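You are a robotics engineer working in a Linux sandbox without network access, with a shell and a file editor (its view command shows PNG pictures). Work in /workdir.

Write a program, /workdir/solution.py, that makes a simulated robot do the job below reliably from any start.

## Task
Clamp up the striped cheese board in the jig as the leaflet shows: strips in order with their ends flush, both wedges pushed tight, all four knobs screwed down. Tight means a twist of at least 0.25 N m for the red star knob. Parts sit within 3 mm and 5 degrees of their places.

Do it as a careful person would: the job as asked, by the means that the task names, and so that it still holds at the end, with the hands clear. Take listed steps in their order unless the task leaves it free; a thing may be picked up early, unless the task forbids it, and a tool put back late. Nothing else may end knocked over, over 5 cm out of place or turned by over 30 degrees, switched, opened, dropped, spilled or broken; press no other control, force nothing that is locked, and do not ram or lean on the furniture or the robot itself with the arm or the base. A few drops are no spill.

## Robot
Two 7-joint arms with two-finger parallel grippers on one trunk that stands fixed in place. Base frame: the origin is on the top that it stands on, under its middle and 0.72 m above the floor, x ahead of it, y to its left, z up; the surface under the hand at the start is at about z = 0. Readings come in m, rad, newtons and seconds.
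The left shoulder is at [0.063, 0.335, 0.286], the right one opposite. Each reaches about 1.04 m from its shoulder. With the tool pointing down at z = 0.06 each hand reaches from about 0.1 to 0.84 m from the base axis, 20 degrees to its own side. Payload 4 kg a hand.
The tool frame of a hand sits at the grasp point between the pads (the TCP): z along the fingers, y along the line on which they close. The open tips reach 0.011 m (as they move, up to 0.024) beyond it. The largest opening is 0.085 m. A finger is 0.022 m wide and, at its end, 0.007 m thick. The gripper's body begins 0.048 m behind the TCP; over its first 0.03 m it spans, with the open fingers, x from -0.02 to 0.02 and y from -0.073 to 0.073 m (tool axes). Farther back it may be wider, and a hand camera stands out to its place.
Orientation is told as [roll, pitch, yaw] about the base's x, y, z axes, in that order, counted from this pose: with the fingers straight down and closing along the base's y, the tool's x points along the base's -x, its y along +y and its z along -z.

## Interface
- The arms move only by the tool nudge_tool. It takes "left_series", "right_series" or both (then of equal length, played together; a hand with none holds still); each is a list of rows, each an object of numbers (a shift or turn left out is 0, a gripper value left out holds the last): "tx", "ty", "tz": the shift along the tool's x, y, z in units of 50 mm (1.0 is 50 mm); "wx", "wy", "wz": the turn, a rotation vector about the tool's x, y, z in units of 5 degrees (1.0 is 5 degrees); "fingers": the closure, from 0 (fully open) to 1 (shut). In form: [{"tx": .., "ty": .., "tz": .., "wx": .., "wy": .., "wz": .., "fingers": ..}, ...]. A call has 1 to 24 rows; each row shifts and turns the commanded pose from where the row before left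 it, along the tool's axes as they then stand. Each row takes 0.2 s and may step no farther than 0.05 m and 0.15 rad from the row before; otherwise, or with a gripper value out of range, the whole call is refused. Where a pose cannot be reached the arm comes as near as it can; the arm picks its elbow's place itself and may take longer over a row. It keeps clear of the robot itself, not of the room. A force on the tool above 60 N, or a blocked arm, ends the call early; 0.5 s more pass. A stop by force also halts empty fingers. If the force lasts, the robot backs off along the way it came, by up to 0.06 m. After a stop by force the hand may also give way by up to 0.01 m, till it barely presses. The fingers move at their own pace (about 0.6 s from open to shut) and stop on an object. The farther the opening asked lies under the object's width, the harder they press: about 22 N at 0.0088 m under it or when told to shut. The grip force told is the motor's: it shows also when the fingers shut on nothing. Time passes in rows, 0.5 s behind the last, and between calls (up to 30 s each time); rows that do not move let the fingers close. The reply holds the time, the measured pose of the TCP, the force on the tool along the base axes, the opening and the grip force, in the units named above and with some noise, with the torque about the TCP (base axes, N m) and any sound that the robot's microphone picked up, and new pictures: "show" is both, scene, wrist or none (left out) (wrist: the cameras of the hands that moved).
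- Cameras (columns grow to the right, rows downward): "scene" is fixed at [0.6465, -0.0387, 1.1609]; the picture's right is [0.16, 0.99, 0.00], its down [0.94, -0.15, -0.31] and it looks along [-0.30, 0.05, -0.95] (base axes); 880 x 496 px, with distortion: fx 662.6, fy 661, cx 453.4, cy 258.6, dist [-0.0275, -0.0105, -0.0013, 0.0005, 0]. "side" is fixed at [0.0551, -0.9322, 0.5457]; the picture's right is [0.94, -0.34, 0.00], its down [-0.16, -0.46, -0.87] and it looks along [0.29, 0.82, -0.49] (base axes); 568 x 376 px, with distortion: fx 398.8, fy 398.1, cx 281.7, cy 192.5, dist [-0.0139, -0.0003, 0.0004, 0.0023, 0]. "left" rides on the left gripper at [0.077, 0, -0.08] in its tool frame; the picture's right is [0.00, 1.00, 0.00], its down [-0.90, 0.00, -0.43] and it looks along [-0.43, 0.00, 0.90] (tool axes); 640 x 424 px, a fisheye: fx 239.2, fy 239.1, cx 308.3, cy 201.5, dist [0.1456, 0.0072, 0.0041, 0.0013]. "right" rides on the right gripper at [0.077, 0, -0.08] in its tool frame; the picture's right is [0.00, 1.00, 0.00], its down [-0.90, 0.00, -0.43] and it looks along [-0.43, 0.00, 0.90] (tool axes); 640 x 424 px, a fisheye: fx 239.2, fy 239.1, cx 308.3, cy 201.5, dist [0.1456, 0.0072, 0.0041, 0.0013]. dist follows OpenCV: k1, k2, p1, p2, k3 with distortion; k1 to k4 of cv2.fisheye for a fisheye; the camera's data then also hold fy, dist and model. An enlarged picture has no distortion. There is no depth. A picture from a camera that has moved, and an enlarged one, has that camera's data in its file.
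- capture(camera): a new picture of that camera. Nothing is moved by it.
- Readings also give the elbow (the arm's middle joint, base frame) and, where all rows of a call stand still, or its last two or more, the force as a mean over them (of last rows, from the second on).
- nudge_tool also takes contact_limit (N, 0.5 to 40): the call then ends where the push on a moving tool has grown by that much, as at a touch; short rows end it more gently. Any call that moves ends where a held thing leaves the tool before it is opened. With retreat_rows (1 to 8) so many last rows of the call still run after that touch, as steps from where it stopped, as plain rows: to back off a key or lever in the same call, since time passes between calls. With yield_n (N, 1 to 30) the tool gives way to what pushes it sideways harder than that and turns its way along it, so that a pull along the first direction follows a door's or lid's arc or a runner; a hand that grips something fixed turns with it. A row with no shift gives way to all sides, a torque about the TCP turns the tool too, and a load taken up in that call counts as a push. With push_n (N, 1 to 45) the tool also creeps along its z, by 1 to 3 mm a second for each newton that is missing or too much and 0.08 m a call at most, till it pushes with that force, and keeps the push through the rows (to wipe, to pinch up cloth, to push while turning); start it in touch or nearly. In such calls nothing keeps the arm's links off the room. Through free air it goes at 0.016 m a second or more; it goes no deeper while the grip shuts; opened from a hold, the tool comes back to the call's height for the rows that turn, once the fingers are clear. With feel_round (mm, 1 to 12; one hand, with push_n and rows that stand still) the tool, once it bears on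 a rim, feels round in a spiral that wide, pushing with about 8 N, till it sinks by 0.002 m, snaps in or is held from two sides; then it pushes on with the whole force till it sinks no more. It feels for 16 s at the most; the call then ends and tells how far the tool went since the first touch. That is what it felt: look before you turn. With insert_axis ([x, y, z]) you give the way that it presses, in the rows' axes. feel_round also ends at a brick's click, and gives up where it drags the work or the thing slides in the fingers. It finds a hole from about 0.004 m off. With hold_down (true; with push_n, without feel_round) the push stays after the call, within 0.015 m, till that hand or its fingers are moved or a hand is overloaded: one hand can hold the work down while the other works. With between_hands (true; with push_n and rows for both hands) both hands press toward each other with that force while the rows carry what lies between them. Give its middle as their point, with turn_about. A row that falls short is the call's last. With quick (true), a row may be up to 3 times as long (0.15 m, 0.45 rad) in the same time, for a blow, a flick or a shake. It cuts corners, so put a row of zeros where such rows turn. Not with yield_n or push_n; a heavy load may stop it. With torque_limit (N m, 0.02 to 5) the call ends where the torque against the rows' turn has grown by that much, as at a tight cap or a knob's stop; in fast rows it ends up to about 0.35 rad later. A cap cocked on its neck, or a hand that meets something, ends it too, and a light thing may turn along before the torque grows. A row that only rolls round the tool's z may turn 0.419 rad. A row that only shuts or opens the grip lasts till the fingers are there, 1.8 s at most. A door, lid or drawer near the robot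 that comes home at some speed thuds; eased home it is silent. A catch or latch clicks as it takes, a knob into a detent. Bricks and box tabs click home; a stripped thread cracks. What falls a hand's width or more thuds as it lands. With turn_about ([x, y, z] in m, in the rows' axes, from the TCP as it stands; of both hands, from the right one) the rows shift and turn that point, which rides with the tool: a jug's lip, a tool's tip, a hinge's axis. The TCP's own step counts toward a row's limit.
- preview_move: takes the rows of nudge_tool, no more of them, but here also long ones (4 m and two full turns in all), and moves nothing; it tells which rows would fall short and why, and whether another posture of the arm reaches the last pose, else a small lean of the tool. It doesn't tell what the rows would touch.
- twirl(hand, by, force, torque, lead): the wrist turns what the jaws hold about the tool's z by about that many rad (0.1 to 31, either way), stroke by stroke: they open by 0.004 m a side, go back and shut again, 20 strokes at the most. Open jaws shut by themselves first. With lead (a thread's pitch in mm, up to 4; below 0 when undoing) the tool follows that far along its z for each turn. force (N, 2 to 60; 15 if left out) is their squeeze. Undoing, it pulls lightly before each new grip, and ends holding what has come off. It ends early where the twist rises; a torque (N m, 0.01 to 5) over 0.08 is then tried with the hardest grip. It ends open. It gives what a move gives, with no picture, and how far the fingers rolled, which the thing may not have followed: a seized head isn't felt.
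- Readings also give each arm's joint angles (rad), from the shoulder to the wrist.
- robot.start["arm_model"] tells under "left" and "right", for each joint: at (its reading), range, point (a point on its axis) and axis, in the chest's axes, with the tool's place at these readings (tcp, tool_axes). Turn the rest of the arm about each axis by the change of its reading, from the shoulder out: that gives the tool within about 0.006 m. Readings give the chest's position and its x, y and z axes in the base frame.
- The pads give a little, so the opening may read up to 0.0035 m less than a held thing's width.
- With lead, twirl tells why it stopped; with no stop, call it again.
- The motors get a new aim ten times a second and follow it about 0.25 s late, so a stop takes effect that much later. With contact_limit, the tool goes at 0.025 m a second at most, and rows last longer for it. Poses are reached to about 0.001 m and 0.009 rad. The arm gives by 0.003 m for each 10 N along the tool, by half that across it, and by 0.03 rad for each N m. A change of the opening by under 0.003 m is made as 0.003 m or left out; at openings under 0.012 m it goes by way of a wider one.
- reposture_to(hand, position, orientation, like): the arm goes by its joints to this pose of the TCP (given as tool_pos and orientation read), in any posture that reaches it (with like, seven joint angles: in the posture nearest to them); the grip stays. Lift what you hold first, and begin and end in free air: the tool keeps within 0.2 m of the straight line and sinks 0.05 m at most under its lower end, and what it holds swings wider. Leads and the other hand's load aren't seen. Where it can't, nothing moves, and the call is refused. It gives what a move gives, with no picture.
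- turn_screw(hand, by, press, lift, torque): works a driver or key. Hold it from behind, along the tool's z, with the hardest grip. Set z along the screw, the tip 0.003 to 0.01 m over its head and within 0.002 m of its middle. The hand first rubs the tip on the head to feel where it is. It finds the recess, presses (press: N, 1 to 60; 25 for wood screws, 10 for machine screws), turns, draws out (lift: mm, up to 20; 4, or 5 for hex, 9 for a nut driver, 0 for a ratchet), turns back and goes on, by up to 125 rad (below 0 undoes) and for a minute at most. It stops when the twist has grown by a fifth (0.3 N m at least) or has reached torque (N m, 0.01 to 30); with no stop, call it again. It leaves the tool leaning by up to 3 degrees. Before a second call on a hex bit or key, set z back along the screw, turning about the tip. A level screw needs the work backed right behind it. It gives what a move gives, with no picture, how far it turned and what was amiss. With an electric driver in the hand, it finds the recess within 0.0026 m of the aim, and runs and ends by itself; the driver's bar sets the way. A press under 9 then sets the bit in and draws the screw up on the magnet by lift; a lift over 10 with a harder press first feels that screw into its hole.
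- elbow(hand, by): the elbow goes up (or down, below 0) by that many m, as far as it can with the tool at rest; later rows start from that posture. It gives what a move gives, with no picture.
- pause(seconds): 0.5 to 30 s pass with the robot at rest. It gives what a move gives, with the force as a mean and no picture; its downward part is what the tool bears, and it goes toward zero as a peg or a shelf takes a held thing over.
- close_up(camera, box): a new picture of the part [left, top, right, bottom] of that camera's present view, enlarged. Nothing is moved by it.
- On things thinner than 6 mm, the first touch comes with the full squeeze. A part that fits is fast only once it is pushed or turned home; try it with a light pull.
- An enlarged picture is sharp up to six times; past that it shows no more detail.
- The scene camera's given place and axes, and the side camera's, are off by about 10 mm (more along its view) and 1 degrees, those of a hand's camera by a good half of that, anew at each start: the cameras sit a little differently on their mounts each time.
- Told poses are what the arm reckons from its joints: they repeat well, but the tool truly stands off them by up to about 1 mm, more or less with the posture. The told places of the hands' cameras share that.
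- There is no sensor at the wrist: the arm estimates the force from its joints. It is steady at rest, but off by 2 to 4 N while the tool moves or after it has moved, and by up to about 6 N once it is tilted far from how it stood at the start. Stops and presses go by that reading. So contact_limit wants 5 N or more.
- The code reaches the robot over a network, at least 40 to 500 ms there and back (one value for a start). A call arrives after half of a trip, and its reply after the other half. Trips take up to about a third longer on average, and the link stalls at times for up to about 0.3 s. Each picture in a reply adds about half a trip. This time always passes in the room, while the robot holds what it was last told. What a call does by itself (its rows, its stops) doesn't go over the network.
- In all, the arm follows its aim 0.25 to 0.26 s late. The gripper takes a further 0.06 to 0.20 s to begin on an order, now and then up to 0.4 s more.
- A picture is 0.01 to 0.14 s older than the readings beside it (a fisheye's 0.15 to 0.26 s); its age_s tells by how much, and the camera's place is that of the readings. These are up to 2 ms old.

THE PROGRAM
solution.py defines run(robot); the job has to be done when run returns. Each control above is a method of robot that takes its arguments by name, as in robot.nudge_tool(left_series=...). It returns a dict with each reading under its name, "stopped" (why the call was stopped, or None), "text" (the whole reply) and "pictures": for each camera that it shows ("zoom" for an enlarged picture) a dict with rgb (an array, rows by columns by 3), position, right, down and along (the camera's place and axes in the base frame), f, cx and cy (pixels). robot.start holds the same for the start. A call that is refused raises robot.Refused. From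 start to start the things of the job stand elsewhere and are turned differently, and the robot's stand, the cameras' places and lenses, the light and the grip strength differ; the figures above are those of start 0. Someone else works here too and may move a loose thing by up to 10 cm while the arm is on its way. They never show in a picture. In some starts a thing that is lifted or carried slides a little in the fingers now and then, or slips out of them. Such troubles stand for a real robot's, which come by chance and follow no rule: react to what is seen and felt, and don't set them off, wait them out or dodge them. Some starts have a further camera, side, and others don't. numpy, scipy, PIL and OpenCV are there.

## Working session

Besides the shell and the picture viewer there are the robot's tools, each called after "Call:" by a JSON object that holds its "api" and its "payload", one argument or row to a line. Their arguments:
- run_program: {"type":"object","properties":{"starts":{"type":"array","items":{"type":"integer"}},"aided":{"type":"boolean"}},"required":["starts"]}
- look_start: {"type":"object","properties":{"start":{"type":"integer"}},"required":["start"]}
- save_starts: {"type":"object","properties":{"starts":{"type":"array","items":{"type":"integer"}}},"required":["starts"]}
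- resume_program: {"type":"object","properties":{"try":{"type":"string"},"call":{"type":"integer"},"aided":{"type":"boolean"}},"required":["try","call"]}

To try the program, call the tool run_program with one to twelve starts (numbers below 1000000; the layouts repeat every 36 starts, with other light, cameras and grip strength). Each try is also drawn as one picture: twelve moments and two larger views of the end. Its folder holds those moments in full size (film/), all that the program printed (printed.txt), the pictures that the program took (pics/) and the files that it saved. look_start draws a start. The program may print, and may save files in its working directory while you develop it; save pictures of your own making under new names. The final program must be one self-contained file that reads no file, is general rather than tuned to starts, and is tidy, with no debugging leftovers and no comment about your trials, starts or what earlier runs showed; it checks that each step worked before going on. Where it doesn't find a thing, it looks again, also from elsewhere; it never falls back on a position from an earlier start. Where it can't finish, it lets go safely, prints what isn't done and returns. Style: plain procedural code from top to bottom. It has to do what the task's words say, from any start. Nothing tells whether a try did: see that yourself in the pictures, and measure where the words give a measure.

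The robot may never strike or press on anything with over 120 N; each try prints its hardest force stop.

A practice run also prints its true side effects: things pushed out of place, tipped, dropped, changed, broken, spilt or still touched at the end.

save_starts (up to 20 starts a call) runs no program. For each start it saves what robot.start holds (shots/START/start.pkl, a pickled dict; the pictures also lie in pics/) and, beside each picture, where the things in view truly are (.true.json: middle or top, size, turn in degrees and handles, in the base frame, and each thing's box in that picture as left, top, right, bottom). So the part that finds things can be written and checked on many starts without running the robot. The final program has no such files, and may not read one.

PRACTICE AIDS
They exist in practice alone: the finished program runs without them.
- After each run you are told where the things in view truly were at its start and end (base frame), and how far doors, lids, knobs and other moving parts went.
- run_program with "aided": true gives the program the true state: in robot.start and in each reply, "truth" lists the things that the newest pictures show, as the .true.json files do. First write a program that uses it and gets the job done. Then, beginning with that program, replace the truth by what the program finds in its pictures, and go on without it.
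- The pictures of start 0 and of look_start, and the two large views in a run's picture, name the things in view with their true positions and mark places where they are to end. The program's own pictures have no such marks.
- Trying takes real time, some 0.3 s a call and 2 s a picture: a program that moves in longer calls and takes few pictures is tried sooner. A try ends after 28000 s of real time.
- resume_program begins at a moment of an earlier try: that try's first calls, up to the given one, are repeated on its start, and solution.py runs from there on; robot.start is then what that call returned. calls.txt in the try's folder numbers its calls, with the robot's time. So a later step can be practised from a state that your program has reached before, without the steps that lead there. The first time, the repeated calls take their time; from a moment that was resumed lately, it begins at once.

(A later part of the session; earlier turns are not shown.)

```bash
cd /workdir && cat src/i_grasp.py
```

```text
# ---------------------------------------------------------------- choosing a hold


def level(part):
    """A part's pose as the closing jaws will set it."""
    return np.r_[part.pose[:5], 0]


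def turns(part):
    """The turns about the upright that leave a part the same."""
    count = {"wedge": 1, "knob": 5}.get(part.kind, 2)
    return [np.r_[0, 0, 0, 2 * PI * k / count, 0, 0] for k in range(count)]


def grip_width(part, hold):
    """What the jaws span with this hold."""
    if part.kind == "wedge" and abs(np.sin(hold[3])) > 0.7:
        return part.size[0]
    if part.kind == "knob" and 0 < part.tilt < PI and abs(np.sin(hold[3])) < 0.7:
        return 0.022 if part.tilt == PI / 2 else 0.031
    return 0.0185 if part.kind == "wedge" and not part.tilt else part.size[1]


def lies_over(part):
    return bool(part.tilt) and part.size[0] < 0.1


def righted(part, hold):
    """How one hand can tip up a short part that lies over: by how much it falls short, how the part then lies, and the hold there."""
    after = new_part(part.kind, part.pose, PI / 2 if part.tilt == PI else 0.0)
    yaws = (PI / 2, -PI / 2) if part.tilt == PI else (hold[3], hold[3] + PI) if part.kind == "wedge" else (hold[3],)
    for short, yaw in product((0.0, 0.1, 0.2), yaws):
        tipped = chain(np.r_[0, 0, 0, 0, 0, after.tilt + short - abs(wrap(part.tilt))], chain(np.r_[0, 0, 0, yaw - hold[3], 0, 0], hold))
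        if (abs(np.sin(yaw)) > 0.9 and -0.55 < tipped[4] < 1.05 and abs(tipped[5]) < 0.1
                and clearance(raised(tipped, after.size[2] / 2), hand_boxes(grip_width(part, hold)), np.zeros((0, 3))) > 0.002):
            return short, after.tilt, chain(np.r_[0, 0, 0, PI / 2 * (part.tilt < 0), 0, 0], tipped)
    return None


def tipping_holds(part):
    """Holds on a short part that lies over, with their costs; the cheap ones allow the hand to tip it up."""
    middle = turn([part.tilt, 0, 0]) @ [0, 0, 0.005] if part.kind == "knob" else np.array([0, 0, -0.001])
    yaws = np.arange(0, 2 * PI - 0.1, PI / 4 if part.tilt == PI else PI / 2)
    ways = []
    for yaw, pitch, aside in product(yaws, (0, 0.15, -0.15, 0.3, -0.3, 0.45, -0.45, 0.6, 0.75, 0.9), (0, -0.003, 0.003)):
        width = grip_width(part, np.r_[0, 0, 0, yaw])
        room = middle[2] + part.size[2] / 2 - 0.003 - 0.011 * abs(np.sin(pitch)) - aside * np.sin(pitch)
        beyond = min(0.009, room / np.cos(pitch))
        hold = chain(np.r_[middle * [1, abs(np.sin(yaw)), 1], yaw, pitch, 0], np.r_[aside, 0, tip_length(width) - beyond, 0, 0, 0])
        way = righted(part, hold)
        if beyond > -0.003 and (way or not aside):
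            ways.append((200 * (0.009 - beyond) + (abs(pitch) + 2 * way[0] if way else 3 + 6 * abs(pitch)), hold))
    return ways


def rolled(hold, angle):
    """The hold with the hand tipped sideways about the middle of its pads."""
    return chain(hold, np.r_[0, -0.02 * np.sin(angle), 0.02 * (np.cos(angle) - 1), 0, 0, angle])


def plain_holds(part):
    """Holds from above, with their costs."""
    offsets = {"knob": [0], "wedge": [0], "caul": [-0.04, -0.055, -0.07, -0.09]}.get(
        part.kind, [0, -0.015, 0.015, -0.03, 0.03, -0.045, 0.045, -0.058, 0.058, -0.07, 0.07])
    yaws = np.arange(0, 2 * PI - 0.1, {"knob": PI / 5, "wedge": PI / 2}.get(part.kind, PI))
    deepest = min({"knob": 0.0145, "caul": 0.014, "bar": 0.009, "wedge": 0.009}.get(part.kind, 0.0112), part.size[2] - 0.005)
    ways = []
    for offset, yaw, pitch, depth in product(offsets, yaws, (0, 0.15, -0.15, 0.3, -0.3, 0.45, -0.45, 0.6), (deepest, 0.006)):
        spin = np.r_[0, 0, 0, yaw, 0, 0]
        length = tip_length(grip_width(part, spin))
        above = part.size[2] / 2 - depth + length * np.cos(pitch) + 0.011 * abs(np.sin(pitch))
        cost = 25 * abs(offset - offsets[0]) + 0.5 * (offset < -0.02) + 6 * abs(pitch) + 500 * (deepest - depth)
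        hold = chain(spin, np.r_[offset + length * np.sin(pitch), 0, above, 0, pitch, 0])
        rolls = (0, 0.1, -0.1, 0.2, -0.2) if depth == deepest and abs(pitch) < 0.2 else (0,)
        ways += [(cost + 25 * abs(angle), rolled(hold, angle)) for angle in rolls]
    return ways


def holds(part):
    """Ways to take a part, the best first: a cost, the hand's pose in the part's frame, and the opening."""
    ways = [(cost + 50 * (0.016 - spare), hold, grip_width(part, hold) + spare)
            for cost, hold in (tipping_holds if lies_over(part) else plain_holds)(part) for spare in (0.016, 0.011, 0.007, 0.004)]
    return sorted(ways, key=lambda way: way[0])


def room_for(hand, pose, opening, points, margin=0.008):
    """What it costs the hand to come down to a pose and go up again: endless where it cannot."""
    cost = max(strain(hand, pose), strain(hand, raised(pose, HOVER)))
    if cost == np.inf:
        return cost
    tipped = np.abs(pose[4:]).max()
    boxes, points = hand_boxes(opening), near(points, pose, 0.14 + 0.3 * tipped)
    gap = 0.006
    for by in (0, 0.02, 0.045) if tipped > 0.1 else (0,):
        gap = min(gap, clearance(raised(pose, by), boxes, points))
        if gap < 0.0007:
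            return np.inf
    if clearance(raised(pose, HOVER), boxes, points) < margin:
        return np.inf
    failures = sum(arm in (hand, None) and np.all(np.abs(wrap(pose - other)) < [0.012, 0.012, 0.02, 0.2, 0.1, 0.1]) for arm, other in W.failed)
    return cost + 1.5e5 * (0.006 - gap) ** 2 + 3 * failures


def landing(hand, part, hold, goal, points):
    """The cost of setting a part down at a goal in the jig with this hold, and the part's best pose there."""
    if (part.kind == "knob" and abs(hold[4]) > 0.08) or grip_width(part, hold) > 0.04:
        return np.inf, None
    ways = []
    for place in (chain(goal, spin) for spin in turns(part)):
        pose = for_arm(hand, chain(chain(W.jig["left"], place), hold))
        twist = abs(pose[3] + PI - bearing(hand, pose))
        ways.append((room_for(hand, pose, grip_width(part, hold) + 0.004, points) + 0.15 * twist, place))
    return min(ways, key=lambda way: way[0])


def choose(parts, goal, best=np.inf, across=True):
    """The easiest way under a cost, or None, to take one of the parts so that it can go to the goal, if one is given."""
    points, plan, landings = obstacles(), None, {hand: {} for hand in OTHER}
    at_jig = near(points, W.jig["left"], 0.42)
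    for part in parts:
        around = near(points, part.pose, 0.42)
        for (cost, hold, opening), hand in product(holds(part), OTHER):
            total = cost + np.linalg.norm(part.pose[:2] - SHOULDER[hand][:2]) + 3 * bool(part.tilt)
            key, known = tuple(hold.round(3)), landings[hand]
            if (not across and abs(np.sin(hold[3])) > 0.7) or total + known.get(key, min([1.5, *known.values()]) if known else 0) >= best - 0.3:
                continue
            total += room_for(hand, for_arm(hand, chain(level(part), hold)), opening, around)
            if total < best and goal is not None:
                if key not in known:
                    known[key] = landing(hand, part, rolled(hold, -hold[5]), goal, at_jig)[0]
                total += known[key]
            if total < best:
                best, plan = total, (hand, part, hold, opening)
    if plan: log('plan', plan[0], plan[1].kind, plan[1].pose, 'hold', plan[2], plan[3], 'cost %.2f' % best, goal is not None)  # DEV
    return plan


# ---------------------------------------------------------------- taking and letting go


def drop_from(things, part):
    things[:] = [other for other in things if other is not part]


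def look_at(part, views):
    """Renew a loose part's pose; False where it is not there."""
    if not views:
        return False
    seen = refine(part.kind, level(part), part.pose[2] - part.size[2] / 2, views, part.tilt)
    log('look', part.kind, (seen.pose - part.pose) * 1000, seen.tilt, '%.2f' % seen.score)  # DEV
    if seen.score < 0.33:
        return False
    if not part.felt:
        lay(part, seen.tilt)
    part.pose = seen.pose
    part.pose = settled(part)
    if not (part.kind == "knob" and part.tilt):
        part.pose = fit(views, part_edges(part), part.pose, [0.0015, 0.0015, 1e-5, 0.02, 1e-5, 1e-5])[0]
    log('settled', (part.pose - seen.pose) * 1000, part.pose * 1000)  # DEV
    return True


def as_felt(part, width):
    """What a part is and how it lies, going by its width between the jaws; None where no such part is that wide."""
    ways = [(part.kind, 0.0), (part.kind, PI / 2)] + [(kind, 0.0) for kind in ORDER[:-1] if part.kind in ORDER[:-1]]
    errors = [abs(new_part(kind, part.pose, tilt).size[1] - width - 0.0001) for kind, tilt in ways]
    return ways[np.argmin(errors)] if min(errors) < 0.0016 else None


def holding(hand):
    """Whether the hand still has its part; forgets the part where it has not."""
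    part = W.held[hand]
    if part and opening_of(hand) < min(part.size[1], 0.012) - 0.004:
        log('LOST', part.kind, measured(hand))  # DEV
        W.held[hand], W.stale, W.shaken = None, True, True
    return W.held[hand] is not None


def release(hand, spare=0.005):
    part = W.held[hand]
    part.pose = chain(measured(hand), part.grip)
    move(hand, opening=opening_of(hand) + spare)
    W.held[hand] = None
    return part


def touch_down(hand, pose, limit=6):
    """Lower the hand to a pose, slowly for the last part; False where it met something on the way."""
    return move(hand, pose, step=0.004, contact_limit=limit)


def pick(hand, part, hold, opening):
    """Look at a part from above, take it and lift it."""
    pose = for_arm(hand, chain(level(part), hold))
    if not travel(hand, raised(pose, HOVER), opening=opening):
        W.failed.append((hand, pose))
        rest(hand)
        return False
    tilt = part.tilt
    if not look_at(part, [snap(hand)]):
        W.failed.append((None, pose))
        W.stale = True
        return False
    planned, pose = pose, wound(chain(level(part), hold), pose[3])
    if part.tilt != tilt or np.abs(pose - planned)[:3].max() > 0.012 or abs(pose[3] - planned[3]) > 0.3:
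        return False
    if room_for(hand, pose, opening, obstacles(), 0.003) == np.inf:
        W.failed.append((hand, planned))
        return False
    if not (move(hand, raised(pose, 0.034 if lies_over(part) else 0.022)) and touch_down(hand, pose)):
        log('BLOCKED', measured(hand) - pose)  # DEV
        move(hand, raised(W.aim[hand], HOVER))
        W.failed.append((None, pose))
        return False
    move(hand, opening=0.0)
    width = opening_of(hand)
    log('grip', part.kind, '%.1f' % (width * 1000), 'for %.1f' % (grip_width(part, hold) * 1000), W.read[hand + '_gripper_force'], (measured(hand) - pose) * 1000)  # DEV
    felt = as_felt(part, width) if part.size[0] > 0.1 else None
    if felt != (part.kind, part.tilt) and (part.size[0] > 0.1 or abs(width - grip_width(part, hold)) > 0.004):
        move(hand, opening=max(opening, width + 0.004))
        move(hand, raised(pose, HOVER))
        if felt:
            part.kind, part.felt = felt[0], True
            lay(part, felt[1])
        else:
            W.stale = True
        return False
    drop_from(W.parts, part)
    W.held[hand], part.grip = part, undo(rolled(hold, -hold[5]))
    move(hand, raised(pose, HOVER), step=0.02)
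    return holding(hand)


def slid_along(part, view):
    """How far a long part has slid along its length: where its top face ends, or where a caul's hole does."""
    holed = part.kind == "caul" and not part.tilt
    mark = STUD_Y + 0.0048 if holed else part.size[0] / 2
    end = -np.sign(frame(part.grip)[0, 0])
    ahead = placed(part.grip, [end * mark, 0, 0])[0]
    if not holed and not -0.112 < ahead < -0.064:
        return 0.0
    steps = np.arange(-0.04 if holed else -0.024, 0.016, 0.0002)
    line = placed(part.grip, [[[end * (mark + step), aside, part.size[2] / 2] for step in steps] for aside in (-0.002, -0.001, 0, 0.001, 0.002)])
    tones = sample(view.tones, np.clip(project(view, line), 0, len(view.tones) - 1)).mean(0)
    contrast = np.linalg.norm(tones[6:] - tones[:-6], axis=1)
    if holed:
        odd = np.linalg.norm(tones - np.median(tones[:40], 0), axis=1)
        first = 66 + np.argmax([odd[i - 15:i].mean() - odd[i:i + 25].mean() - odd[i - 70:i - 55].mean() for i in range(70, len(odd) - 15)]) - 3
    else:
        first = np.argmax(contrast > 0.11)
    log('slid', (steps[3 + first + np.argmax(contrast[first:first + 8])] * 1000).round(1), contrast.max(), contrast[:max(first - 5, 1)].max())  # DEV
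    return end * steps[3 + first + np.argmax(contrast[first:first + 8])] if contrast.max() > 0.11 else 0.0


def look_in_hand(hand):
    """Measure how the part sits in the fingers; gives the view, or None where the part is not to be made out."""
    part, view, pose = W.held[hand], snap(hand, WIDE), measured(hand)
    own = SimpleNamespace(**vars(view))
    own.place, own.axes, own.known = (view.place - pose[:3]) @ frame(pose), frame(pose).T @ view.axes, (None, None)
    guess, spread = part.grip, [0.003, 0.0015, 0.0006, 0.07 if part.kind == "wedge" else 0.15, 0.01, 0.005]
    if part.size[0] > 0.1:
        guess, spread = chain(guess, np.r_[slid_along(part, own), 0, 0, 0, 0, 0]), [0.0003, 0.0015, 0.0006, 0.006, 0.008, 0.005]
    pieces = halved(part_edges(part))
    grip, quality, _ = fit([own], pieces, guess, spread)
    loose, better, _ = fit([own], pieces, guess, np.maximum(spread, [0, 0, 0.003, 0, 0.06, 0]))
    log('in hand', part.kind, (grip - part.grip) * 1000, '%.2f' % quality, (loose - part.grip) * 1000, '%.2f' % better)  # DEV
    if max(quality, better) < 0.33:
        return None
    sagged = part.kind == "knob" and loose[2] < part.grip[2] - 0.004
    part.grip = grip if quality > better - (0.03 if sagged else 0.15) else loose
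    return view


def free_spot(hand):
    """A hand pose that puts the held part on bare mat, where it can be taken with ease, and tipped up if it lies over."""
    part, points = W.held[hand], np.r_[obstacles(), W.clutter]
    jig, tall, ways = W.jig["left"], points[points[:, 2] > 0.09], []
    for x, y, yaw in product(np.arange(0.17, 0.58, 0.02), jig[1] + np.arange(-0.46, 0.42, 0.02), np.arange(0, 2 * PI, PI / 4)):
        spot = np.r_[x, y, part.size[2] / 2, yaw, 0, 0]
        pose = for_arm(hand, chain(spot, undo(part.grip)))
        ease = abs(np.linalg.norm(spot[:2] - SHOULDER["left"][:2]) - 0.42)
        ways.append((strain(hand, pose) + 10 * max(0, ease - 0.12) + np.linalg.norm(pose[:2] - W.aim[hand][:2]), spot, pose))
    for cost, spot, pose in sorted(ways, key=lambda way: way[0]):
        ends = placed(spot, np.array([[-0.5], [0.5]]) * [part.size[0], 0, 0])
        if (cost < np.inf and ends[:, 0].min() > 0.11 and not len(near(tall, spot, 0.09))
                and box_gap(spot, part.size + [0.016, 0.036, 0.2], near(points, spot, 0.2)).min(initial=1) > 0.04 * lies_over(part)
                and room_for(hand, pose, opening_of(hand) + 0.016, points) < 2
                and (not lies_over(part) or choose([new_part(part.kind, spot, part.tilt)], None, 5.8))):
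            return pose
    return None


def set_aside(hand):
    """Put down what the hand holds: on the mat where there is room, else on whatever lies under it."""
    for _ in range(4):
        pose = free_spot(hand) if holding(hand) else None
        if pose is None:
            break
        log('aside', hand, pose)  # DEV
        if travel(hand, raised(pose, HOVER)) and move(hand, raised(pose, 0.025)):
            touch_down(hand, raised(pose, -0.006))
            if holding(hand) and measured(hand)[2] < pose[2] + 0.008:
                W.parts.append(release(hand, 0.01))
                W.parts[-1].pose[4:] = 0
        if holding(hand):
            W.clutter = np.r_[W.clutter, pose[None, :3] * [1, 1, 0]]
        move(hand, np.r_[W.aim[hand][:2], max(W.aim[hand][2], pose[2] + HOVER), W.aim[hand][3:]])
    if holding(hand):
        touch_down(hand, W.aim[hand] * [1, 1, 0, 1, 1, 1])
        W.parts.append(release(hand, 0.01))
        move(hand, raised(W.aim[hand], HOVER))
        W.stale = True


def hand_over(giver):
    """Pass a part that was taken on its side to the other hand, which takes it upright."""
    taker, part = OTHER[giver], W.held[giver]
    meeting = np.r_[0.4, 0, 0.2, 0, 0, -SIDE[giver] * PI / 4]
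    give = min((for_arm(giver, chain(chain(meeting, spin), undo(part.grip))) for spin in turns(part)), key=lambda pose: strain(giver, pose))
    if not (travel(giver, raised(give * [1, 1, 1, 1, 0, 0], 0)) and move(giver, give, settle=1) and look_in_hand(giver)):
        return giver
    middle = chain(measured(giver), part.grip)[:3]
    upright, size = np.r_[middle, 0, 0, SIDE[giver] * PI / 4], part.size[[0, 2, 1]]
    along = give[0] - middle[0]
    offset = along - np.copysign(max(0.055, abs(along)), along)
    take = min((for_arm(taker, chain(upright, np.r_[offset, 0, size[2] / 2 - 0.011 + tip_length(size[1]), yaw, 0, 0])) for yaw in (0, PI)),
               key=lambda pose: strain(taker, pose))
    back = wound(chain(take, np.r_[0, 0, 0.07, 0, 0, 0]), take[3])
    if move(taker, back, opening=size[1] + 0.018) and touch_down(taker, take) and holding(giver):
        move(taker, opening=0.0)
        log('taken', opening_of(taker), W.read[taker + '_contact_force'])  # DEV
        felt = as_felt(part, opening_of(taker))
        if felt and not felt[1]:
            release(giver, 0.02)
            part.kind, part.felt = felt[0], True
            lay(part, 0.0)
            part.grip = within(upright, take)
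            W.held[taker], giver, taker = part, taker, giver
        else:
            move(taker, opening=size[1] + 0.018)
    move(taker, wound(chain(W.aim[taker], np.r_[0, 0, 0.08, 0, 0, 0]), W.aim[taker][3]))
    rest(taker)
    move(giver, W.aim[giver] * [1, 1, 1, 1, 0, 0])
    return giver


# ---------------------------------------------------------------- pushing with the fingertips


def plan_push(part, tip, way, opening):
    """The cost, the hand and its first pose for a push along a way from a place of the tips, all in the jig's frame."""
    jig, best = W.jig["left"], (np.inf, None, None)
    everything, others = (near(points, chain(jig, tip), 0.4) for points in (obstacles(), obstacles(part)))
    leans = [(0, 0)] + [(a * np.cos(b), a * np.sin(b)) for a in (0.12, 0.24, 0.36) for b in np.arange(8) * PI / 4]
    for lean, hand, flip in product(leans, OTHER, (0, PI)):
        upright = tip + [0, 0, tip_length(opening) + (0.011 + opening / 2) * np.hypot(*lean), flip, 0, 0]
        start = leaned(upright, tip[:3], lean)
        first, last = (for_arm(hand, chain(jig, start + np.r_[share * way, 0, 0, 0])) for share in (0, 1))
        cost = 12 * np.hypot(*lean) + 0.3 * abs(first[3] - W.aim[hand][3]) + 2 * np.linalg.norm(first[:3] - W.aim[hand][:3])
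        if cost < best[0] - 0.5:
            cost += max(room_for(hand, first, opening, everything), room_for(hand, last, opening, others),
                        room_for(hand, (first + last) / 2, opening, others))
            best = min(best, (cost, hand, start), key=lambda plan: plan[0])
    return best


def push(part, tip, way, opening, limit, bears=True):
    """Push a part along a way, and on until it bears with the limit; gives the hand and how far the tips came."""
    _, hand, start = plan_push(part, tip, way, opening)
    log('push', hand, start, 'cost %.2f' % _)  # DEV
    if hand is None:
        return None, None
    first = for_arm(hand, chain(W.jig[hand], start))
    length = np.linalg.norm(way)
    heading = np.r_[frame(W.jig[hand]) @ way / length, 0, 0, 0]
    came = None
    if travel(hand, raised(first, HOVER), opening=opening) and move(hand, raised(first, 0.028)) and touch_down(hand, first):
        move(hand, first + (length + bears * (0.003 + GIVE * limit)) * heading, step=0.003, contact_limit=limit)
        came = (measured(hand) - first) @ heading
        log('pushed %.1f of %.1f' % (came * 1000, length * 1000), W.read[hand + '_contact_force'], bool(W.read['stopped']))  # DEV
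        move(hand, first + max(came - 0.006, 0) * heading, settle=1)
    else:
        W.failed.append((hand, first))
    move(hand, raised(W.aim[hand], HOVER + 0.02), settle=1)
    return hand, came


def slide_out(part):
    """Slide a part that the fingers cannot get at along its length, to where they can."""
    jig, home, others = W.jig["left"], part.pose, obstacles(part)
    others = others[others[:, 2] > home[2] - part.size[2] / 2 + 0.004]
    for distance, end in product((0.03, 0.05, 0.07, 0.09), (-1, 1)):
        swept = chain(home, np.r_[end * (distance / 2 + 0.005), 0, 0, 0, 0, 0])
        part.pose = chain(home, np.r_[end * distance, 0, 0, 0, 0, 0])
        good = box_gap(swept, part.size + [distance, -0.003, 0.1], others).min() > 0 and choose([part], None, 4 + 3 * bool(part.tilt))
        goal, part.pose = part.pose, home
        if not good:
            continue
        floor = max(0.008, home[2] - part.size[2] / 2 + 0.003)
        tips = [within(chain(home * [1, 1, 0, 1, 0, 0], np.r_[-end * (part.size[0] / 2 + 0.018), aside, floor, yaw, 0, 0]), jig)
                for aside in (0, -0.003, 0.003, -0.006, 0.006) for yaw in (0, PI / 2)]
        way = (goal[:3] - home[:3]) @ frame(jig) * [1, 1, 0] * (1 + 0.009 / distance)
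        cost, tip = min(((plan_push(part, tip, way, 0.0)[0], tip) for tip in tips), key=lambda item: item[0])
        if cost < np.inf:
            if push(part, tip, way, 0.0, 8, bears=False)[1] is None:
                return False
            part.pose = goal
            return True
    return False


def drag(part, way):
    """Draw a part along a way in the jig's frame, with the shut fingertips pressed on its top; False where no hand gets there."""
    top = within(raised(part.pose, part.size[2] / 2 + 0.007), W.jig["left"])[:3]
    _, hand, start = min((plan_push(part, np.r_[top, yaw, 0, 0], way, 0.0) for yaw in (0, PI / 2)), key=lambda plan: plan[0])
    log('drag', hand, start, way, _)  # DEV
    if hand is None:
        return False
    first = for_arm(hand, chain(W.jig[hand], start))
    if travel(hand, raised(first, HOVER), opening=0.0) and move(hand, raised(first, 0.01)) and not touch_down(hand, raised(first, -0.022)):
        log('on top', within(measured(hand), W.jig[hand]) * 1000, W.read[hand + '_contact_force'])  # DEV
        move(hand, W.aim[hand] + np.r_[frame(W.jig[hand]) @ way, 0, 0, 0], step=0.002, push_n=8)
        W.aim[hand] = measured(hand)
        log('dragged', within(measured(hand), W.jig[hand]) * 1000, W.read[hand + '_contact_force'])  # DEV
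    W.failed.append((hand, first))
    move(hand, raised(W.aim[hand], HOVER))
    return True


def drag_out(part):
    """Draw a part that the fingers cannot get round to where they can."""
    others = obstacles(part)
    others = near(others[others[:, 2] > part.pose[2] - part.size[2] / 2 + 0.004], part.pose, 0.25)
    for distance, angle in product((0.015, 0.025, 0.04, 0.06), np.arange(8) * PI / 4):
        way = distance * np.array([np.cos(angle), np.sin(angle), 0])
        poses = [part.pose + np.r_[share * frame(W.jig["left"]) @ way, 0, 0, 0] for share in np.linspace(0.2, 1.2, 6)]
        home, part.pose = part.pose, poses[4]
        good = all(box_gap(pose, part.size + [-0.008, -0.008, 0.1], others).min(initial=1) > 0 for pose in poses) and choose([part], None, 9)
        part.pose = home
        if good and drag(part, way * (1 + 0.004 / distance)):
            return True
    return False


def is_stray(part):
    """Whether a part lies in or on the jig."""
    return part.pose[2] > 0.017 and over_jig(part_points(part))


def strays():
    return [part for part in W.parts if is_stray(part)]


def fetch(kind, goal):
    """Try to get a part of this kind into a hand that can put it at the goal; what lies on the jig goes first."""
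    parts = strays() or [part for part in W.parts if part.kind == kind]
    upright = [part for part in parts if part.kind == kind and not part.tilt]
    plan = choose(upright, goal, 7) or choose(parts, None, 6)
    if plan is None and any(slide_out(part) for part in parts if not lies_over(part)):
        return None
    plan = plan or choose(upright, goal) or choose(parts, None)
    if plan is None:
        for part in parts:
            if drag_out(part):
                break
        W.stale = True
    if plan is None or not pick(*plan):
        return None
    hand, part, hold, _ = plan
    if lies_over(part):
        if way := righted(part, hold):
            lay(part, way[1])
            part.grip = undo(way[2])
        set_aside(hand)
        W.stale = True
        return None
    wanted = part.kind == kind and not (part.tilt and kind == "caul")
    if part.tilt:
        hand = hand_over(hand)
    if (holding(hand) and wanted and part.kind == kind and not part.tilt and not strays()
            and landing(hand, part, undo(part.grip), goal, obstacles())[0] < np.inf):
        return hand
    set_aside(hand)
    return None


def bring(kind, goal, height):
    """Try to fetch a part and hold it this high over its goal; gives the hand, its pose for the goal, and the jig as seen there."""
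    hand = fetch(kind, goal)
    if hand is None:
        return None, None, None
    part = W.held[hand]
    place = landing(hand, part, undo(part.grip), goal, obstacles())[1]
    pose = for_arm(hand, chain(chain(W.jig[hand], place), undo(part.grip)))
    arrived = travel(hand, raised(pose, height))
    view = look_in_hand(hand) if holding(hand) and arrived else None
    if view and landing(hand, part, undo(part.grip), goal, obstacles())[0] < np.inf:
        jig = jig_in(view)
        return hand, wound(chain(chain(jig, place), undo(part.grip)), pose[3]), jig
    if holding(hand):
        W.failed.append((hand, pose))
    set_aside(hand)
    return None, None, None


def set_down(hand, pose, beyond=0.006):
    """Lower the held part until it rests at its pose in the jig; False where it is lost or something is in its way."""
    move(hand, raised(pose, 0.02))
    for limit in (6, 12):
        if holding(hand) and measured(hand)[2] > pose[2] + 0.003:
            touch_down(hand, raised(pose, -beyond), limit)
            log('down', (measured(hand) - pose) * 1000, W.read[hand + '_contact_force'])  # DEV
    if holding(hand) and measured(hand)[2] < pose[2] + 0.0045:
        return True
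    move(hand, raised(pose, HOVER))
    set_aside(hand)
    W.stale = True
    return False


def slide_held(hand, way, limit):
    """Slide the held part, just off the floor, along a way until it bears, and let it rest there."""
    start = np.r_[W.aim[hand][:2], measured(hand)[2] + 0.002, W.aim[hand][3:]]
    heading = np.r_[way / np.linalg.norm(way), 0, 0, 0]
    move(hand, start)
    move(hand, start + np.r_[way, 0, 0, 0], step=0.002, contact_limit=limit)
    came = (measured(hand) - start) @ heading
    log('slid %.1f' % (came * 1000), W.read[hand + '_contact_force'], bool(W.read['stopped']))  # DEV
    move(hand, raised(start + came * heading, -0.0012))
    return holding(hand)


def jig_in(view):
    """The jig's pose as one close view shows it, which takes out what is left of the camera's error."""
    known = W.jig[view.hand]
    pose, quality, _ = fit([view], jig_edges(), known, [0.0012, 0.0012, 0.0004, 0.002, 0.0005, 0.0005])
    log('jig in view', (pose - known) * 1000, '%.2f' % quality)  # DEV
    return np.r_[pose[:2], 0, pose[3], 0, 0] if quality > 0.3 else known
```

```bash
cd /workdir && cat src/m_run.py src/h_survey.py src/b_camera.py src/c_fit.py && cat ed.py build.py && ls runs | tail -20 && nproc
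```

```text
# ---------------------------------------------------------------- the job


def begin(robot):
    W.robot, W.read = robot, robot.start
    W.aim, W.mount = {hand: np.zeros(6) for hand in OTHER}, {hand: np.zeros(6) for hand in OTHER}
    W.white, W.held = {hand: np.ones(3) for hand in OTHER}, {hand: None for hand in OTHER}
    W.jig, W.parts, W.laid, W.failed = {}, [], [], []
    W.surveys, W.misses, W.stale, W.shaken = 0, 0, False, True
    W.furniture, W.foreign = np.zeros((2, 0, 3))
    W.aim = {hand: measured(hand) for hand in OTHER}


def raise_arms():
    for hand in ("right", "left"):
        move(hand, np.r_[min(W.aim[hand][0], 0.42), W.aim[hand][1], max(W.aim[hand][2], 0.34), W.aim[hand][3:]], opening=0.085)
        straighten(hand)


def free_stud():
    """The place for the next knob, in crosswise order."""
    places = [np.r_[end * STUD_X, side * STUD_Y, PACK + 0.024 + 0.011, 0, 0, 0] for end, side in ((1, 1), (-1, -1), (1, -1), (-1, 1))]
    return next(place for place in places if all(np.linalg.norm(part.pose[:3] - placed(W.jig["left"], place[:3])) > 0.01 for part in W.laid))


def next_step():
    """Put in the next part that the leaflet shows; the wedges are checked once they are in, and again after anything has fallen."""
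    while W.stale:
        survey()
    count = len(W.laid)
    if count < 12:
        lay_strip(count)
    elif count < 14:
        insert_wedge(1 if count == 13 and within(W.laid[12].pose, W.jig["left"])[0] < 0 else -1)
    elif W.shaken and (count == 20 or not strays()):
        tighten_wedges()
    elif count < 16:
        fit_caul(1 if count == 14 else -1)
    elif count < 20:
        fit_knob(free_stud())
        if len(W.laid) == 20:
            for knob in W.laid[16:]:
                tighten_knob(knob)
    else:
        tighten_knob(next(knob for knob in W.laid[16:] if not knob.tight))


def not_done():
    """The steps of the leaflet that are still open."""
    steps = [f"{kind} strip {i + 1}" for i, kind in enumerate(ORDER[:-1])] + ["pressure bar"]
    steps += [f"{kind} {i + 1}" for kind in ("wedge", "caul", "knob") for i in range(KINDS[kind][4])]
    loose = ["the wedges"] * W.shaken + [f"knob {i + 1}" for i, knob in enumerate(W.laid[16:]) if not knob.tight]
    return steps[len(W.laid):] + ["tightening " + name for name in loose]


def run(robot):
    begin(robot)
    try:
        if not resumed(robot):  # DEV
            raise_arms()
            first_survey()
        fewest, tries = len(not_done()), 0
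        while not_done():
            checkpoint()  # DEV
            if len(W.laid) >= LAST < 20: break  # DEV
            next_step()
            fewest, tries = min(fewest, len(not_done())), 0 if len(not_done()) < fewest else tries + 1
            if tries > 15:
                raise RuntimeError("the next step does not succeed")
        checkpoint()  # DEV
    except (RuntimeError, robot.Refused) as reason:
        print("Stopped:", reason)
    for hand in OTHER:
        set_aside(hand)
        rest(hand)
    print("Not done: " + ", ".join(not_done()) if not_done() else "The board is clamped up.")


# ---------------------------------------------------------------- looking round


def view_from_above(hand, pose, box=AHEAD):
    """A picture from high over the bench, where nothing stands in the way."""
    if not move(hand, pose, settle=1):
        straighten(hand)
        move(hand, pose, settle=1)
    return snap(hand, box)


def find_jig():
    for y in (0.26, 0.55, 0.0, 0.4, -0.15):
        jig = spot_jig(view_from_above("left", view_pose("left", [0.36, y], 0.44, -PI), (108, 0, 508, 250)))
        if jig is not None:
            return jig
    raise RuntimeError("the jig is not to be seen")


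def calibration_views(hand, jig, distance):
    away = bearing(hand, jig) - PI
    return [view_from_above(hand, view_pose(hand, placed(jig, [0, aside, 0]), distance, away + yaw))
            for yaw, aside in ((-1.3, 0.05), (-0.4, -0.09), (0.4, 0.09), (1.3, -0.05))]


def working_views(hand, jig):
    """Pictures of the jig from the height at which the hand works over it."""
    poses = [for_arm(hand, chain(jig, np.r_[0, aside, 0.115, yaw, 0, 0])) for aside, yaw in ((0.04, 0), (0.04, PI / 2), (-0.04, PI), (-0.04, -PI / 2))]
    return [view_from_above(hand, pose, WIDE) for pose in sorted(poses, key=lambda pose: -pose[3]) if strain(hand, pose) < 1.6]


def bench_views(hand, jig, nudge):
    """Pictures of that part of the bench which this hand overlooks."""
    columns = [y for y in jig[1] + nudge + np.array([-0.47, -0.22, 0.02, 0.22, 0.42]) if (y > -0.06) == (hand == "left")]
    views = []
    for i, y in enumerate(columns[::int(SIDE[hand])]):
        for x in (0.24 + nudge, 0.52 - abs(nudge))[::1 - 2 * (i % 2)]:
            views.append(view_from_above(hand, view_pose(hand, [x, y], 0.38, -PI)))
    return views


def likeliest(found):
    """The best of the finds: no two in one place, and no more of a kind than there are."""
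    parts = []
    for part in sorted(found, key=lambda part: -part.score - part.felt):
        if (sum(other.kind == part.kind for other in parts + W.laid) < KINDS[part.kind][4]
                and all(overlap(part, other) < 0.3 for other in parts)):
            parts.append(part)
    return parts


def certain(found):
    """The parts whose places are not in doubt."""
    return [part for part in likeliest(found) if part.score > 0.42] + W.laid


def take_stock(views):
    """List the loose parts from pictures of the whole bench, and mark where the mat is not bare."""
    jig = W.jig["left"]
    found = [part for part in W.parts if part.felt and look_at(part, best_views(views, part.pose, 4))]
    found += find_by_colour(views, [0.02, jig[1] - 0.68], [0.76, jig[1] + 0.54], 0.0)
    if W.surveys:
        found += [part for part in find_by_colour(views, jig[:2] - [0.2, 0.25], jig[:2] + [0.2, 0.25], FLOOR) if is_stray(part) and part.pose[2] > 0.022]
    found += find_by_outline(views, [0.1, jig[1] - 0.56], [0.73, jig[1] + 0.52], certain(found))
    known = certain(found)
    W.parts = likeliest(found + [part for kind in lacking(known) for part in find_in_space(kind, views, known)])
    for part in W.parts:
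        part.pose = settled(part)
    plane = grid([0.1, jig[1] - 0.5], [0.62, jig[1] + 0.45], 0.005, 0.003)
    W.clutter = plane[fused_hues(views, plane)[..., HUE["mat"]] < 0.6]
    plane = grid([0.1, jig[1] - 0.75], [0.62, jig[1] - 0.5], 0.005, 0.02)
    shares = fused_hues(views, plane)
    W.foreign = plane[cv2.blur(shares.sum(-1) - shares[..., HUE["mat"]], (3, 3)) > 0.75] + [0, 0, 0.02]
    for part in W.parts:
        W.foreign = W.foreign[box_gap(part.pose, part.size + [0, 0, 0.1], W.foreign) > 0.008]
    W.surveys, W.misses = W.surveys + 1, W.misses + 1 if lacking(W.parts + W.laid) else 0
    W.stale = 0 < W.misses < 3
    log('stock', len(W.parts), 'of', len(found), 'min', min([p.score for p in W.parts] + [9]), [(p.kind, p.pose) for p in W.parts if p.tilt])  # DEV


def first_survey():
    """Find the jig, calibrate both cameras on it, and find the leaflet and the parts."""
    jig, views = find_jig(), []
    for hand in ("left", "right"):
        bench = bench_views(hand, jig, 0.0)
        close = calibration_views(hand, jig, 0.31) + [view for view in bench if np.linalg.norm(view.place[:2] - jig[:2]) < 0.33]
        if not calibrate(hand, close, jig) and not calibrate(hand, close + calibration_views(hand, jig, 0.36), jig):
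            raise RuntimeError(f"the {hand} camera could not be calibrated on the jig")
        calibrate(hand, close + working_views(hand, W.jig[hand]) + [view for view in bench if not any(view is other for other in close)], W.jig[hand])
        move(hand, raised(W.aim[hand], 0.1), rest_pose(hand))
        straighten(hand)
        jig, views = W.jig["left"], views + bench
    guess = chain(jig, np.r_[0.196, 0, 0, 0, -np.radians(70), 0])
    pose, quality, _ = fit([view for view in views if view.place[0] > 0.4], edges(rectangle(0, 0.297, -0.21, 0.21), 0, None, [0, 2, 3]),
                           guess, [0.008, 0.008, 1e-4, 0.03, 0.02, 1e-4])
    W.leaflet = pose if quality > 0.25 else guess
    W.furniture = furniture_points()
    take_stock(views)


def survey():
    """Look over the whole bench again, each time from other places."""
    log('SURVEY')  # DEV
    views = []
    for hand in OTHER:
        rest(hand)
    for hand in OTHER:
        move(hand, opening=0.085)
        views += bench_views(hand, W.jig["left"], (0.0, 0.035, -0.035)[W.surveys % 3])
        if hand == ("left" if W.jig["left"][1] > 0 else "right"):
            views += calibration_views(hand, W.jig[hand], 0.31)
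        rest(hand)
    take_stock(views)


# ---------------------------------------------------------------- pictures


def camera(view, mount=None):
    """Place and axes of the camera that took a view, with its mount's error taken out."""
    if mount is None:
        mount = W.mount[view.hand]
    if view.known[0] is not mount:
        view.known = mount, (view.place + view.axes @ mount[:3], view.axes @ turn(mount[3:]))
    return view.known[1]


def project(view, points, mount=None):
    place, directions = camera(view, mount)
    local = (points - place) @ directions
    return view.middle + view.focal * local[..., :2] / np.maximum(local[..., 2:], 1e-3)


def sample(image, pixels):
    flat = pixels.reshape(len(pixels), -1, 2).astype(np.float32)
    return cv2.remap(image, flat, None, cv2.INTER_LINEAR).reshape(pixels.shape[:-1] + image.shape[2:])


def grid(low, high, cell, height):
    x, y = np.meshgrid(np.arange(low[0], high[0], cell), np.arange(low[1], high[1], cell), indexing="ij")
    return np.stack([x, y, np.full_like(x, height)], -1)


def make_view(hand, picture, pose, opening):
    """A picture with its camera's data, its tones for finding edges, and a mask that leaves out the fingers."""
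    left, _, right = np.linalg.svd(np.c_[picture["right"], picture["down"], picture["along"]])
    view = SimpleNamespace(hand=hand, place=np.array(picture["position"]), axes=left @ right, focal=picture["f"],
                           middle=np.array([picture["cx"], picture["cy"]]), rgb=picture["rgb"], known=(None, None))
    logs = np.log(cv2.GaussianBlur(view.rgb.astype(np.float32), (0, 0), 0.7) + 25)
    view.tones = logs @ np.float32([[0.4, 1.5, 0.0], [0.4, -1.5, -1.0], [0.2, 0.0, 1.0]])
    view.clear = np.ones(view.rgb.shape[:2], np.float32)
    half = opening / 2
    levels = [(0.026, half - 0.001, half + 0.011), (-0.02, half - 0.001, half + 0.026), (-0.05, 0, 0.07)]
    for side in (-1, 1):
        finger = np.array([[x, side * y, z] for z, *span in levels for y in span for x in (-0.014, 0.014)])
        cv2.fillConvexPoly(view.clear, cv2.convexHull(np.int32(project(view, pose[:3] + finger @ axes(pose).T))), 0)
    return view


def snap(hand, box=CLOSE):
    picture = W.robot.close_up(camera=hand, box=list(box))["pictures"]["zoom"]
    keep(hand, picture, box)  # DEV
    return make_view(hand, picture, measured(hand), opening_of(hand))


def hues_at(view, pixels):
    """How far each pixel's colour agrees with each of the known colours; all zero where it is not in sight."""
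    rgb = sample(view.rgb, pixels)
    logs = np.log(np.where(rgb > 250, 255, np.minimum(rgb / W.white[view.hand], 255)) + 8, dtype=np.float32)
    light, red, green = logs.mean(-1), logs[..., 0] - logs[..., 1], logs[..., 1] - logs[..., 2]
    shares = []
    for table in COLOURS.values():
        levels, reds, greens = np.transpose(table)
        a, b = np.interp(light, levels, reds), np.interp(light, levels, greens)
        shares.append(1 / (1 + ((red - a) ** 2 + (green - b) ** 2) / (0.07 + 0.1 * np.hypot(a, b)) ** 2) ** 3)
    shares = np.stack(shares, -1)
    return np.float32(shares / shares.sum(-1, keepdims=True) * (sample(view.clear, pixels) > 0.99)[..., None])


def hues(view, points):
    return hues_at(view, project(view, points))


def fused_hues(views, points):
    """The colours at these points over several views, the steepest counting most."""
    total = 0
    for view in views:
        sight = camera(view)[0] - points
        steep = sight[..., 2] / np.linalg.norm(sight, axis=-1)
        total = total + hues(view, points) * np.float32(np.clip(steep - 0.6, 0, 1) ** 2)[..., None]
    return total / np.maximum(total.sum(-1, keepdims=True), 1e-4)


# ---------------------------------------------------------------- fitting known shapes to edges


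def rectangle(x0, x1, y0, y1):
    return np.array([[x0, y0], [x1, y0], [x1, y1], [x0, y1]])


def edges(corners, top, foot=None, sides=None):
    """Short pieces of a prism's rims: their two ends, and the way they must face to be seen."""
    pieces = []
    for i in range(len(corners)) if sides is None else sides:
        a, b = corners[i], corners[(i + 1) % len(corners)]
        length = np.linalg.norm(b - a)
        outward = [(b - a)[1] / length, (a - b)[0] / length, 0]
        count = max(1 + int(length > 0.009), round(length / 0.025))
        for k in range(count):
            p, q = a + (b - a) * (k + 0.12) / count, a + (b - a) * (k + 0.88) / count
            pieces.append([[*p, top], [*q, top], [0, 0, 1]])
            if foot is not None:
                pieces.append([[*p, foot], [*q, foot], outward])
    return np.array(pieces)


def halved(pieces):
    middles = pieces[:, :2].mean(1)
    return np.concatenate([np.stack([pieces[:, k], middles, pieces[:, 2]], 1) for k in (0, 1)])


def profiles(view, pieces, pose, reach):
    """For each piece in sight: its middle, its normal in the picture and the contrast along that normal."""
    ends = placed(pose, pieces[:, :2])
    sight = camera(view)[0] - ends.mean(1)
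    facing = np.sum(pieces[:, 2] @ frame(pose).T * sight, 1) / np.linalg.norm(sight, axis=1) > 0.12
    pixels = project(view, ends)
    along = pixels[:, 1] - pixels[:, 0]
    normals = along[:, ::-1] * [1, -1] / (np.linalg.norm(along, axis=1, keepdims=True) + 1e-9)
    line = pixels[:, :1] + along[:, None] * np.linspace(0, 1, 9)[:, None]
    seen = facing & (sample(view.clear, line).min(1) > 0.99)
    comb = line[:, :, None] + normals[:, None, None] * np.arange(-reach - 1, reach + 1.1, 0.5)[:, None]
    tones = sample(view.tones, np.clip(comb, 0, len(view.tones) - 1)).mean(1)
    contrast = np.linalg.norm(tones[:, 4:] - tones[:, :-4], axis=2)
    return pieces[seen, :2].mean(1), normals[seen], contrast[seen]


def match(views, pieces, pose, spread):
    """One round of the fit: the pose within the spread that lays most rims on edges, and those edges."""
    nearest = min(np.linalg.norm(camera(view)[0] - pose[:3]) / view.focal for view in views)
    size = np.abs(pieces[:, :2]).max()
    reach = int(np.clip((2.2 * spread[:3].max() + size * spread[3:].max()) / nearest, 4, 60))
    found, slopes = [], []
    for view in views:
        points, normals, contrast = profiles(view, pieces, pose, reach)
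        pixels = project(view, placed(pose, points))
        slopes.append(np.stack([np.sum((project(view, placed(pose + 0.01 * step, points)) - pixels) * normals, 1)
                                for step in np.diag(spread)], 1) * 100)
        found.append((view, points, normals, pixels, contrast))
    slopes, contrast = np.concatenate(slopes), np.concatenate([item[4] for item in found])
    if len(slopes) < 8:
        return pose, 0.0, []
    crest = contrast / (contrast + 0.12) * (contrast / (cv2.dilate(contrast, np.ones((1, 7))) + 1e-6)) ** 2
    rows, dice = np.arange(len(slopes)), np.random.default_rng(0)
    best, width = np.zeros((1, 6)), 1.0
    for blur in (0.2, 0.12, 0.06, 0.03, 0.0, 0.0):
        soft = cv2.GaussianBlur(cv2.dilate(crest, np.ones((1, 1 + 2 * int(blur * reach)))), (0, 1), 1 + blur * reach)
        tries = np.r_[best, best[dice.integers(len(best), size=1500)] + dice.normal(0, width, (1500, 6))]
        spots = np.clip(np.rint(2 * (tries @ slopes.T + reach)), 0, 4 * reach).astype(int)
        merit = soft[rows, spots].mean(1) - 0.004 * np.sum(tries ** 2, 1)
        best, width = tries[np.argsort(-merit)[:25]], width * 0.5
    change = best[0]
    offsets = np.arange(-reach, reach + 0.1, 0.5)
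    for tolerance in (1.5, 1.0, 1.0):
        peak = np.argmax(crest * np.exp(-0.5 * ((offsets - (slopes @ change)[:, None]) / 2.5) ** 2), 1)
        peak = np.clip(peak, 1, 4 * reach - 1)
        before, at, after = (contrast[rows, peak + k] for k in (-1, 0, 1))
        shift = offsets[peak] + np.clip(0.25 * (after - before) / np.maximum(2 * at - before - after, 1e-6), -0.5, 0.5)
        weight = crest[rows, peak] / (1 + ((shift - slopes @ change) / tolerance) ** 2)
        change = np.linalg.solve(slopes.T * weight @ slopes + 0.3 * np.eye(6), slopes.T @ (weight * shift))
    links, first = [], 0
    for view, points, normals, pixels, _ in found:
        part = slice(first, first + len(points))
        links.append((view, points, normals, pixels + normals * shift[part, None], weight[part]))
        first += len(points)
    return pose + change * spread, float(weight.mean()), links


def fit(views, pieces, pose, spread):
    """Pose of a thing from a guess, how well its rims lie on edges (0 to 1), and those edges."""
    spread = np.array(spread, float)
    pose = match(views, pieces, np.array(pose, float), spread)[0]
    return match(views, pieces, pose, spread * 0.35)
def sub(f,a,b):
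    f='/workdir/src/'+f if not f.startswith('/') else f
    s=open(f).read(); assert s.count(a)==1,(f,a,s.count(a)); open(f,'w').write(s.replace(a,b))
def fn(f,name,new):
    """replace a top-level function"""
    import re
    f='/workdir/src/'+f;s=open(f).read()
    m=re.search(r'^def %s\(.*?(?=\n\n\n|\n?\Z)'%name,s,re.S|re.M);assert m,(f,name)
    open(f,'w').write(s[:m.start()]+new.strip('\n')+s[m.end():])
"""build.py [LAST] [RESUME state file]: the practice build; build.py final: the clean one."""
import sys,glob,re
src=''.join(open(f).read() for f in sorted(glob.glob('/workdir/src/[a-w]_*.py')))
if sys.argv[1:2]==['final']:
    out=[];dedent=None
    for l in src.split('\n'):
        if dedent is not None:
            if l.startswith(' '*(dedent+4)): out.append(l[4:]);continue
            dedent=None
        if l.endswith('# DEV'):
            if 'resumed(robot)' in l: dedent=len(l)-len(l.lstrip())
            continue
        out.append(l)
    src=re.sub(r'\n{4,}','\n\n\n','\n'.join(out)).replace('LAST','20')
else:
    src+=open('/workdir/src/z_dev.py').read()+'\nLAST=%s\nRESUME=%r\n'%((sys.argv[1:2] or [20])[0],['/workdir/'+f for f in sys.argv[2:]])
import os
if os.environ.get('DROPS'): src+='DROPS=True\n'
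open('/workdir/solution.py','w').write(src);compile(src,'s','exec');print(len(src.splitlines()),'lines')
042_start121
042_start122
042_start123
042_start124
042_start125
042_start126
042_start137
042_start142
043_start72
043_start73
043_start74
043_start75
043_start76
043_start77
043_start78
043_start79
043_start80
043_start81
043_start82
043_start83
2
```

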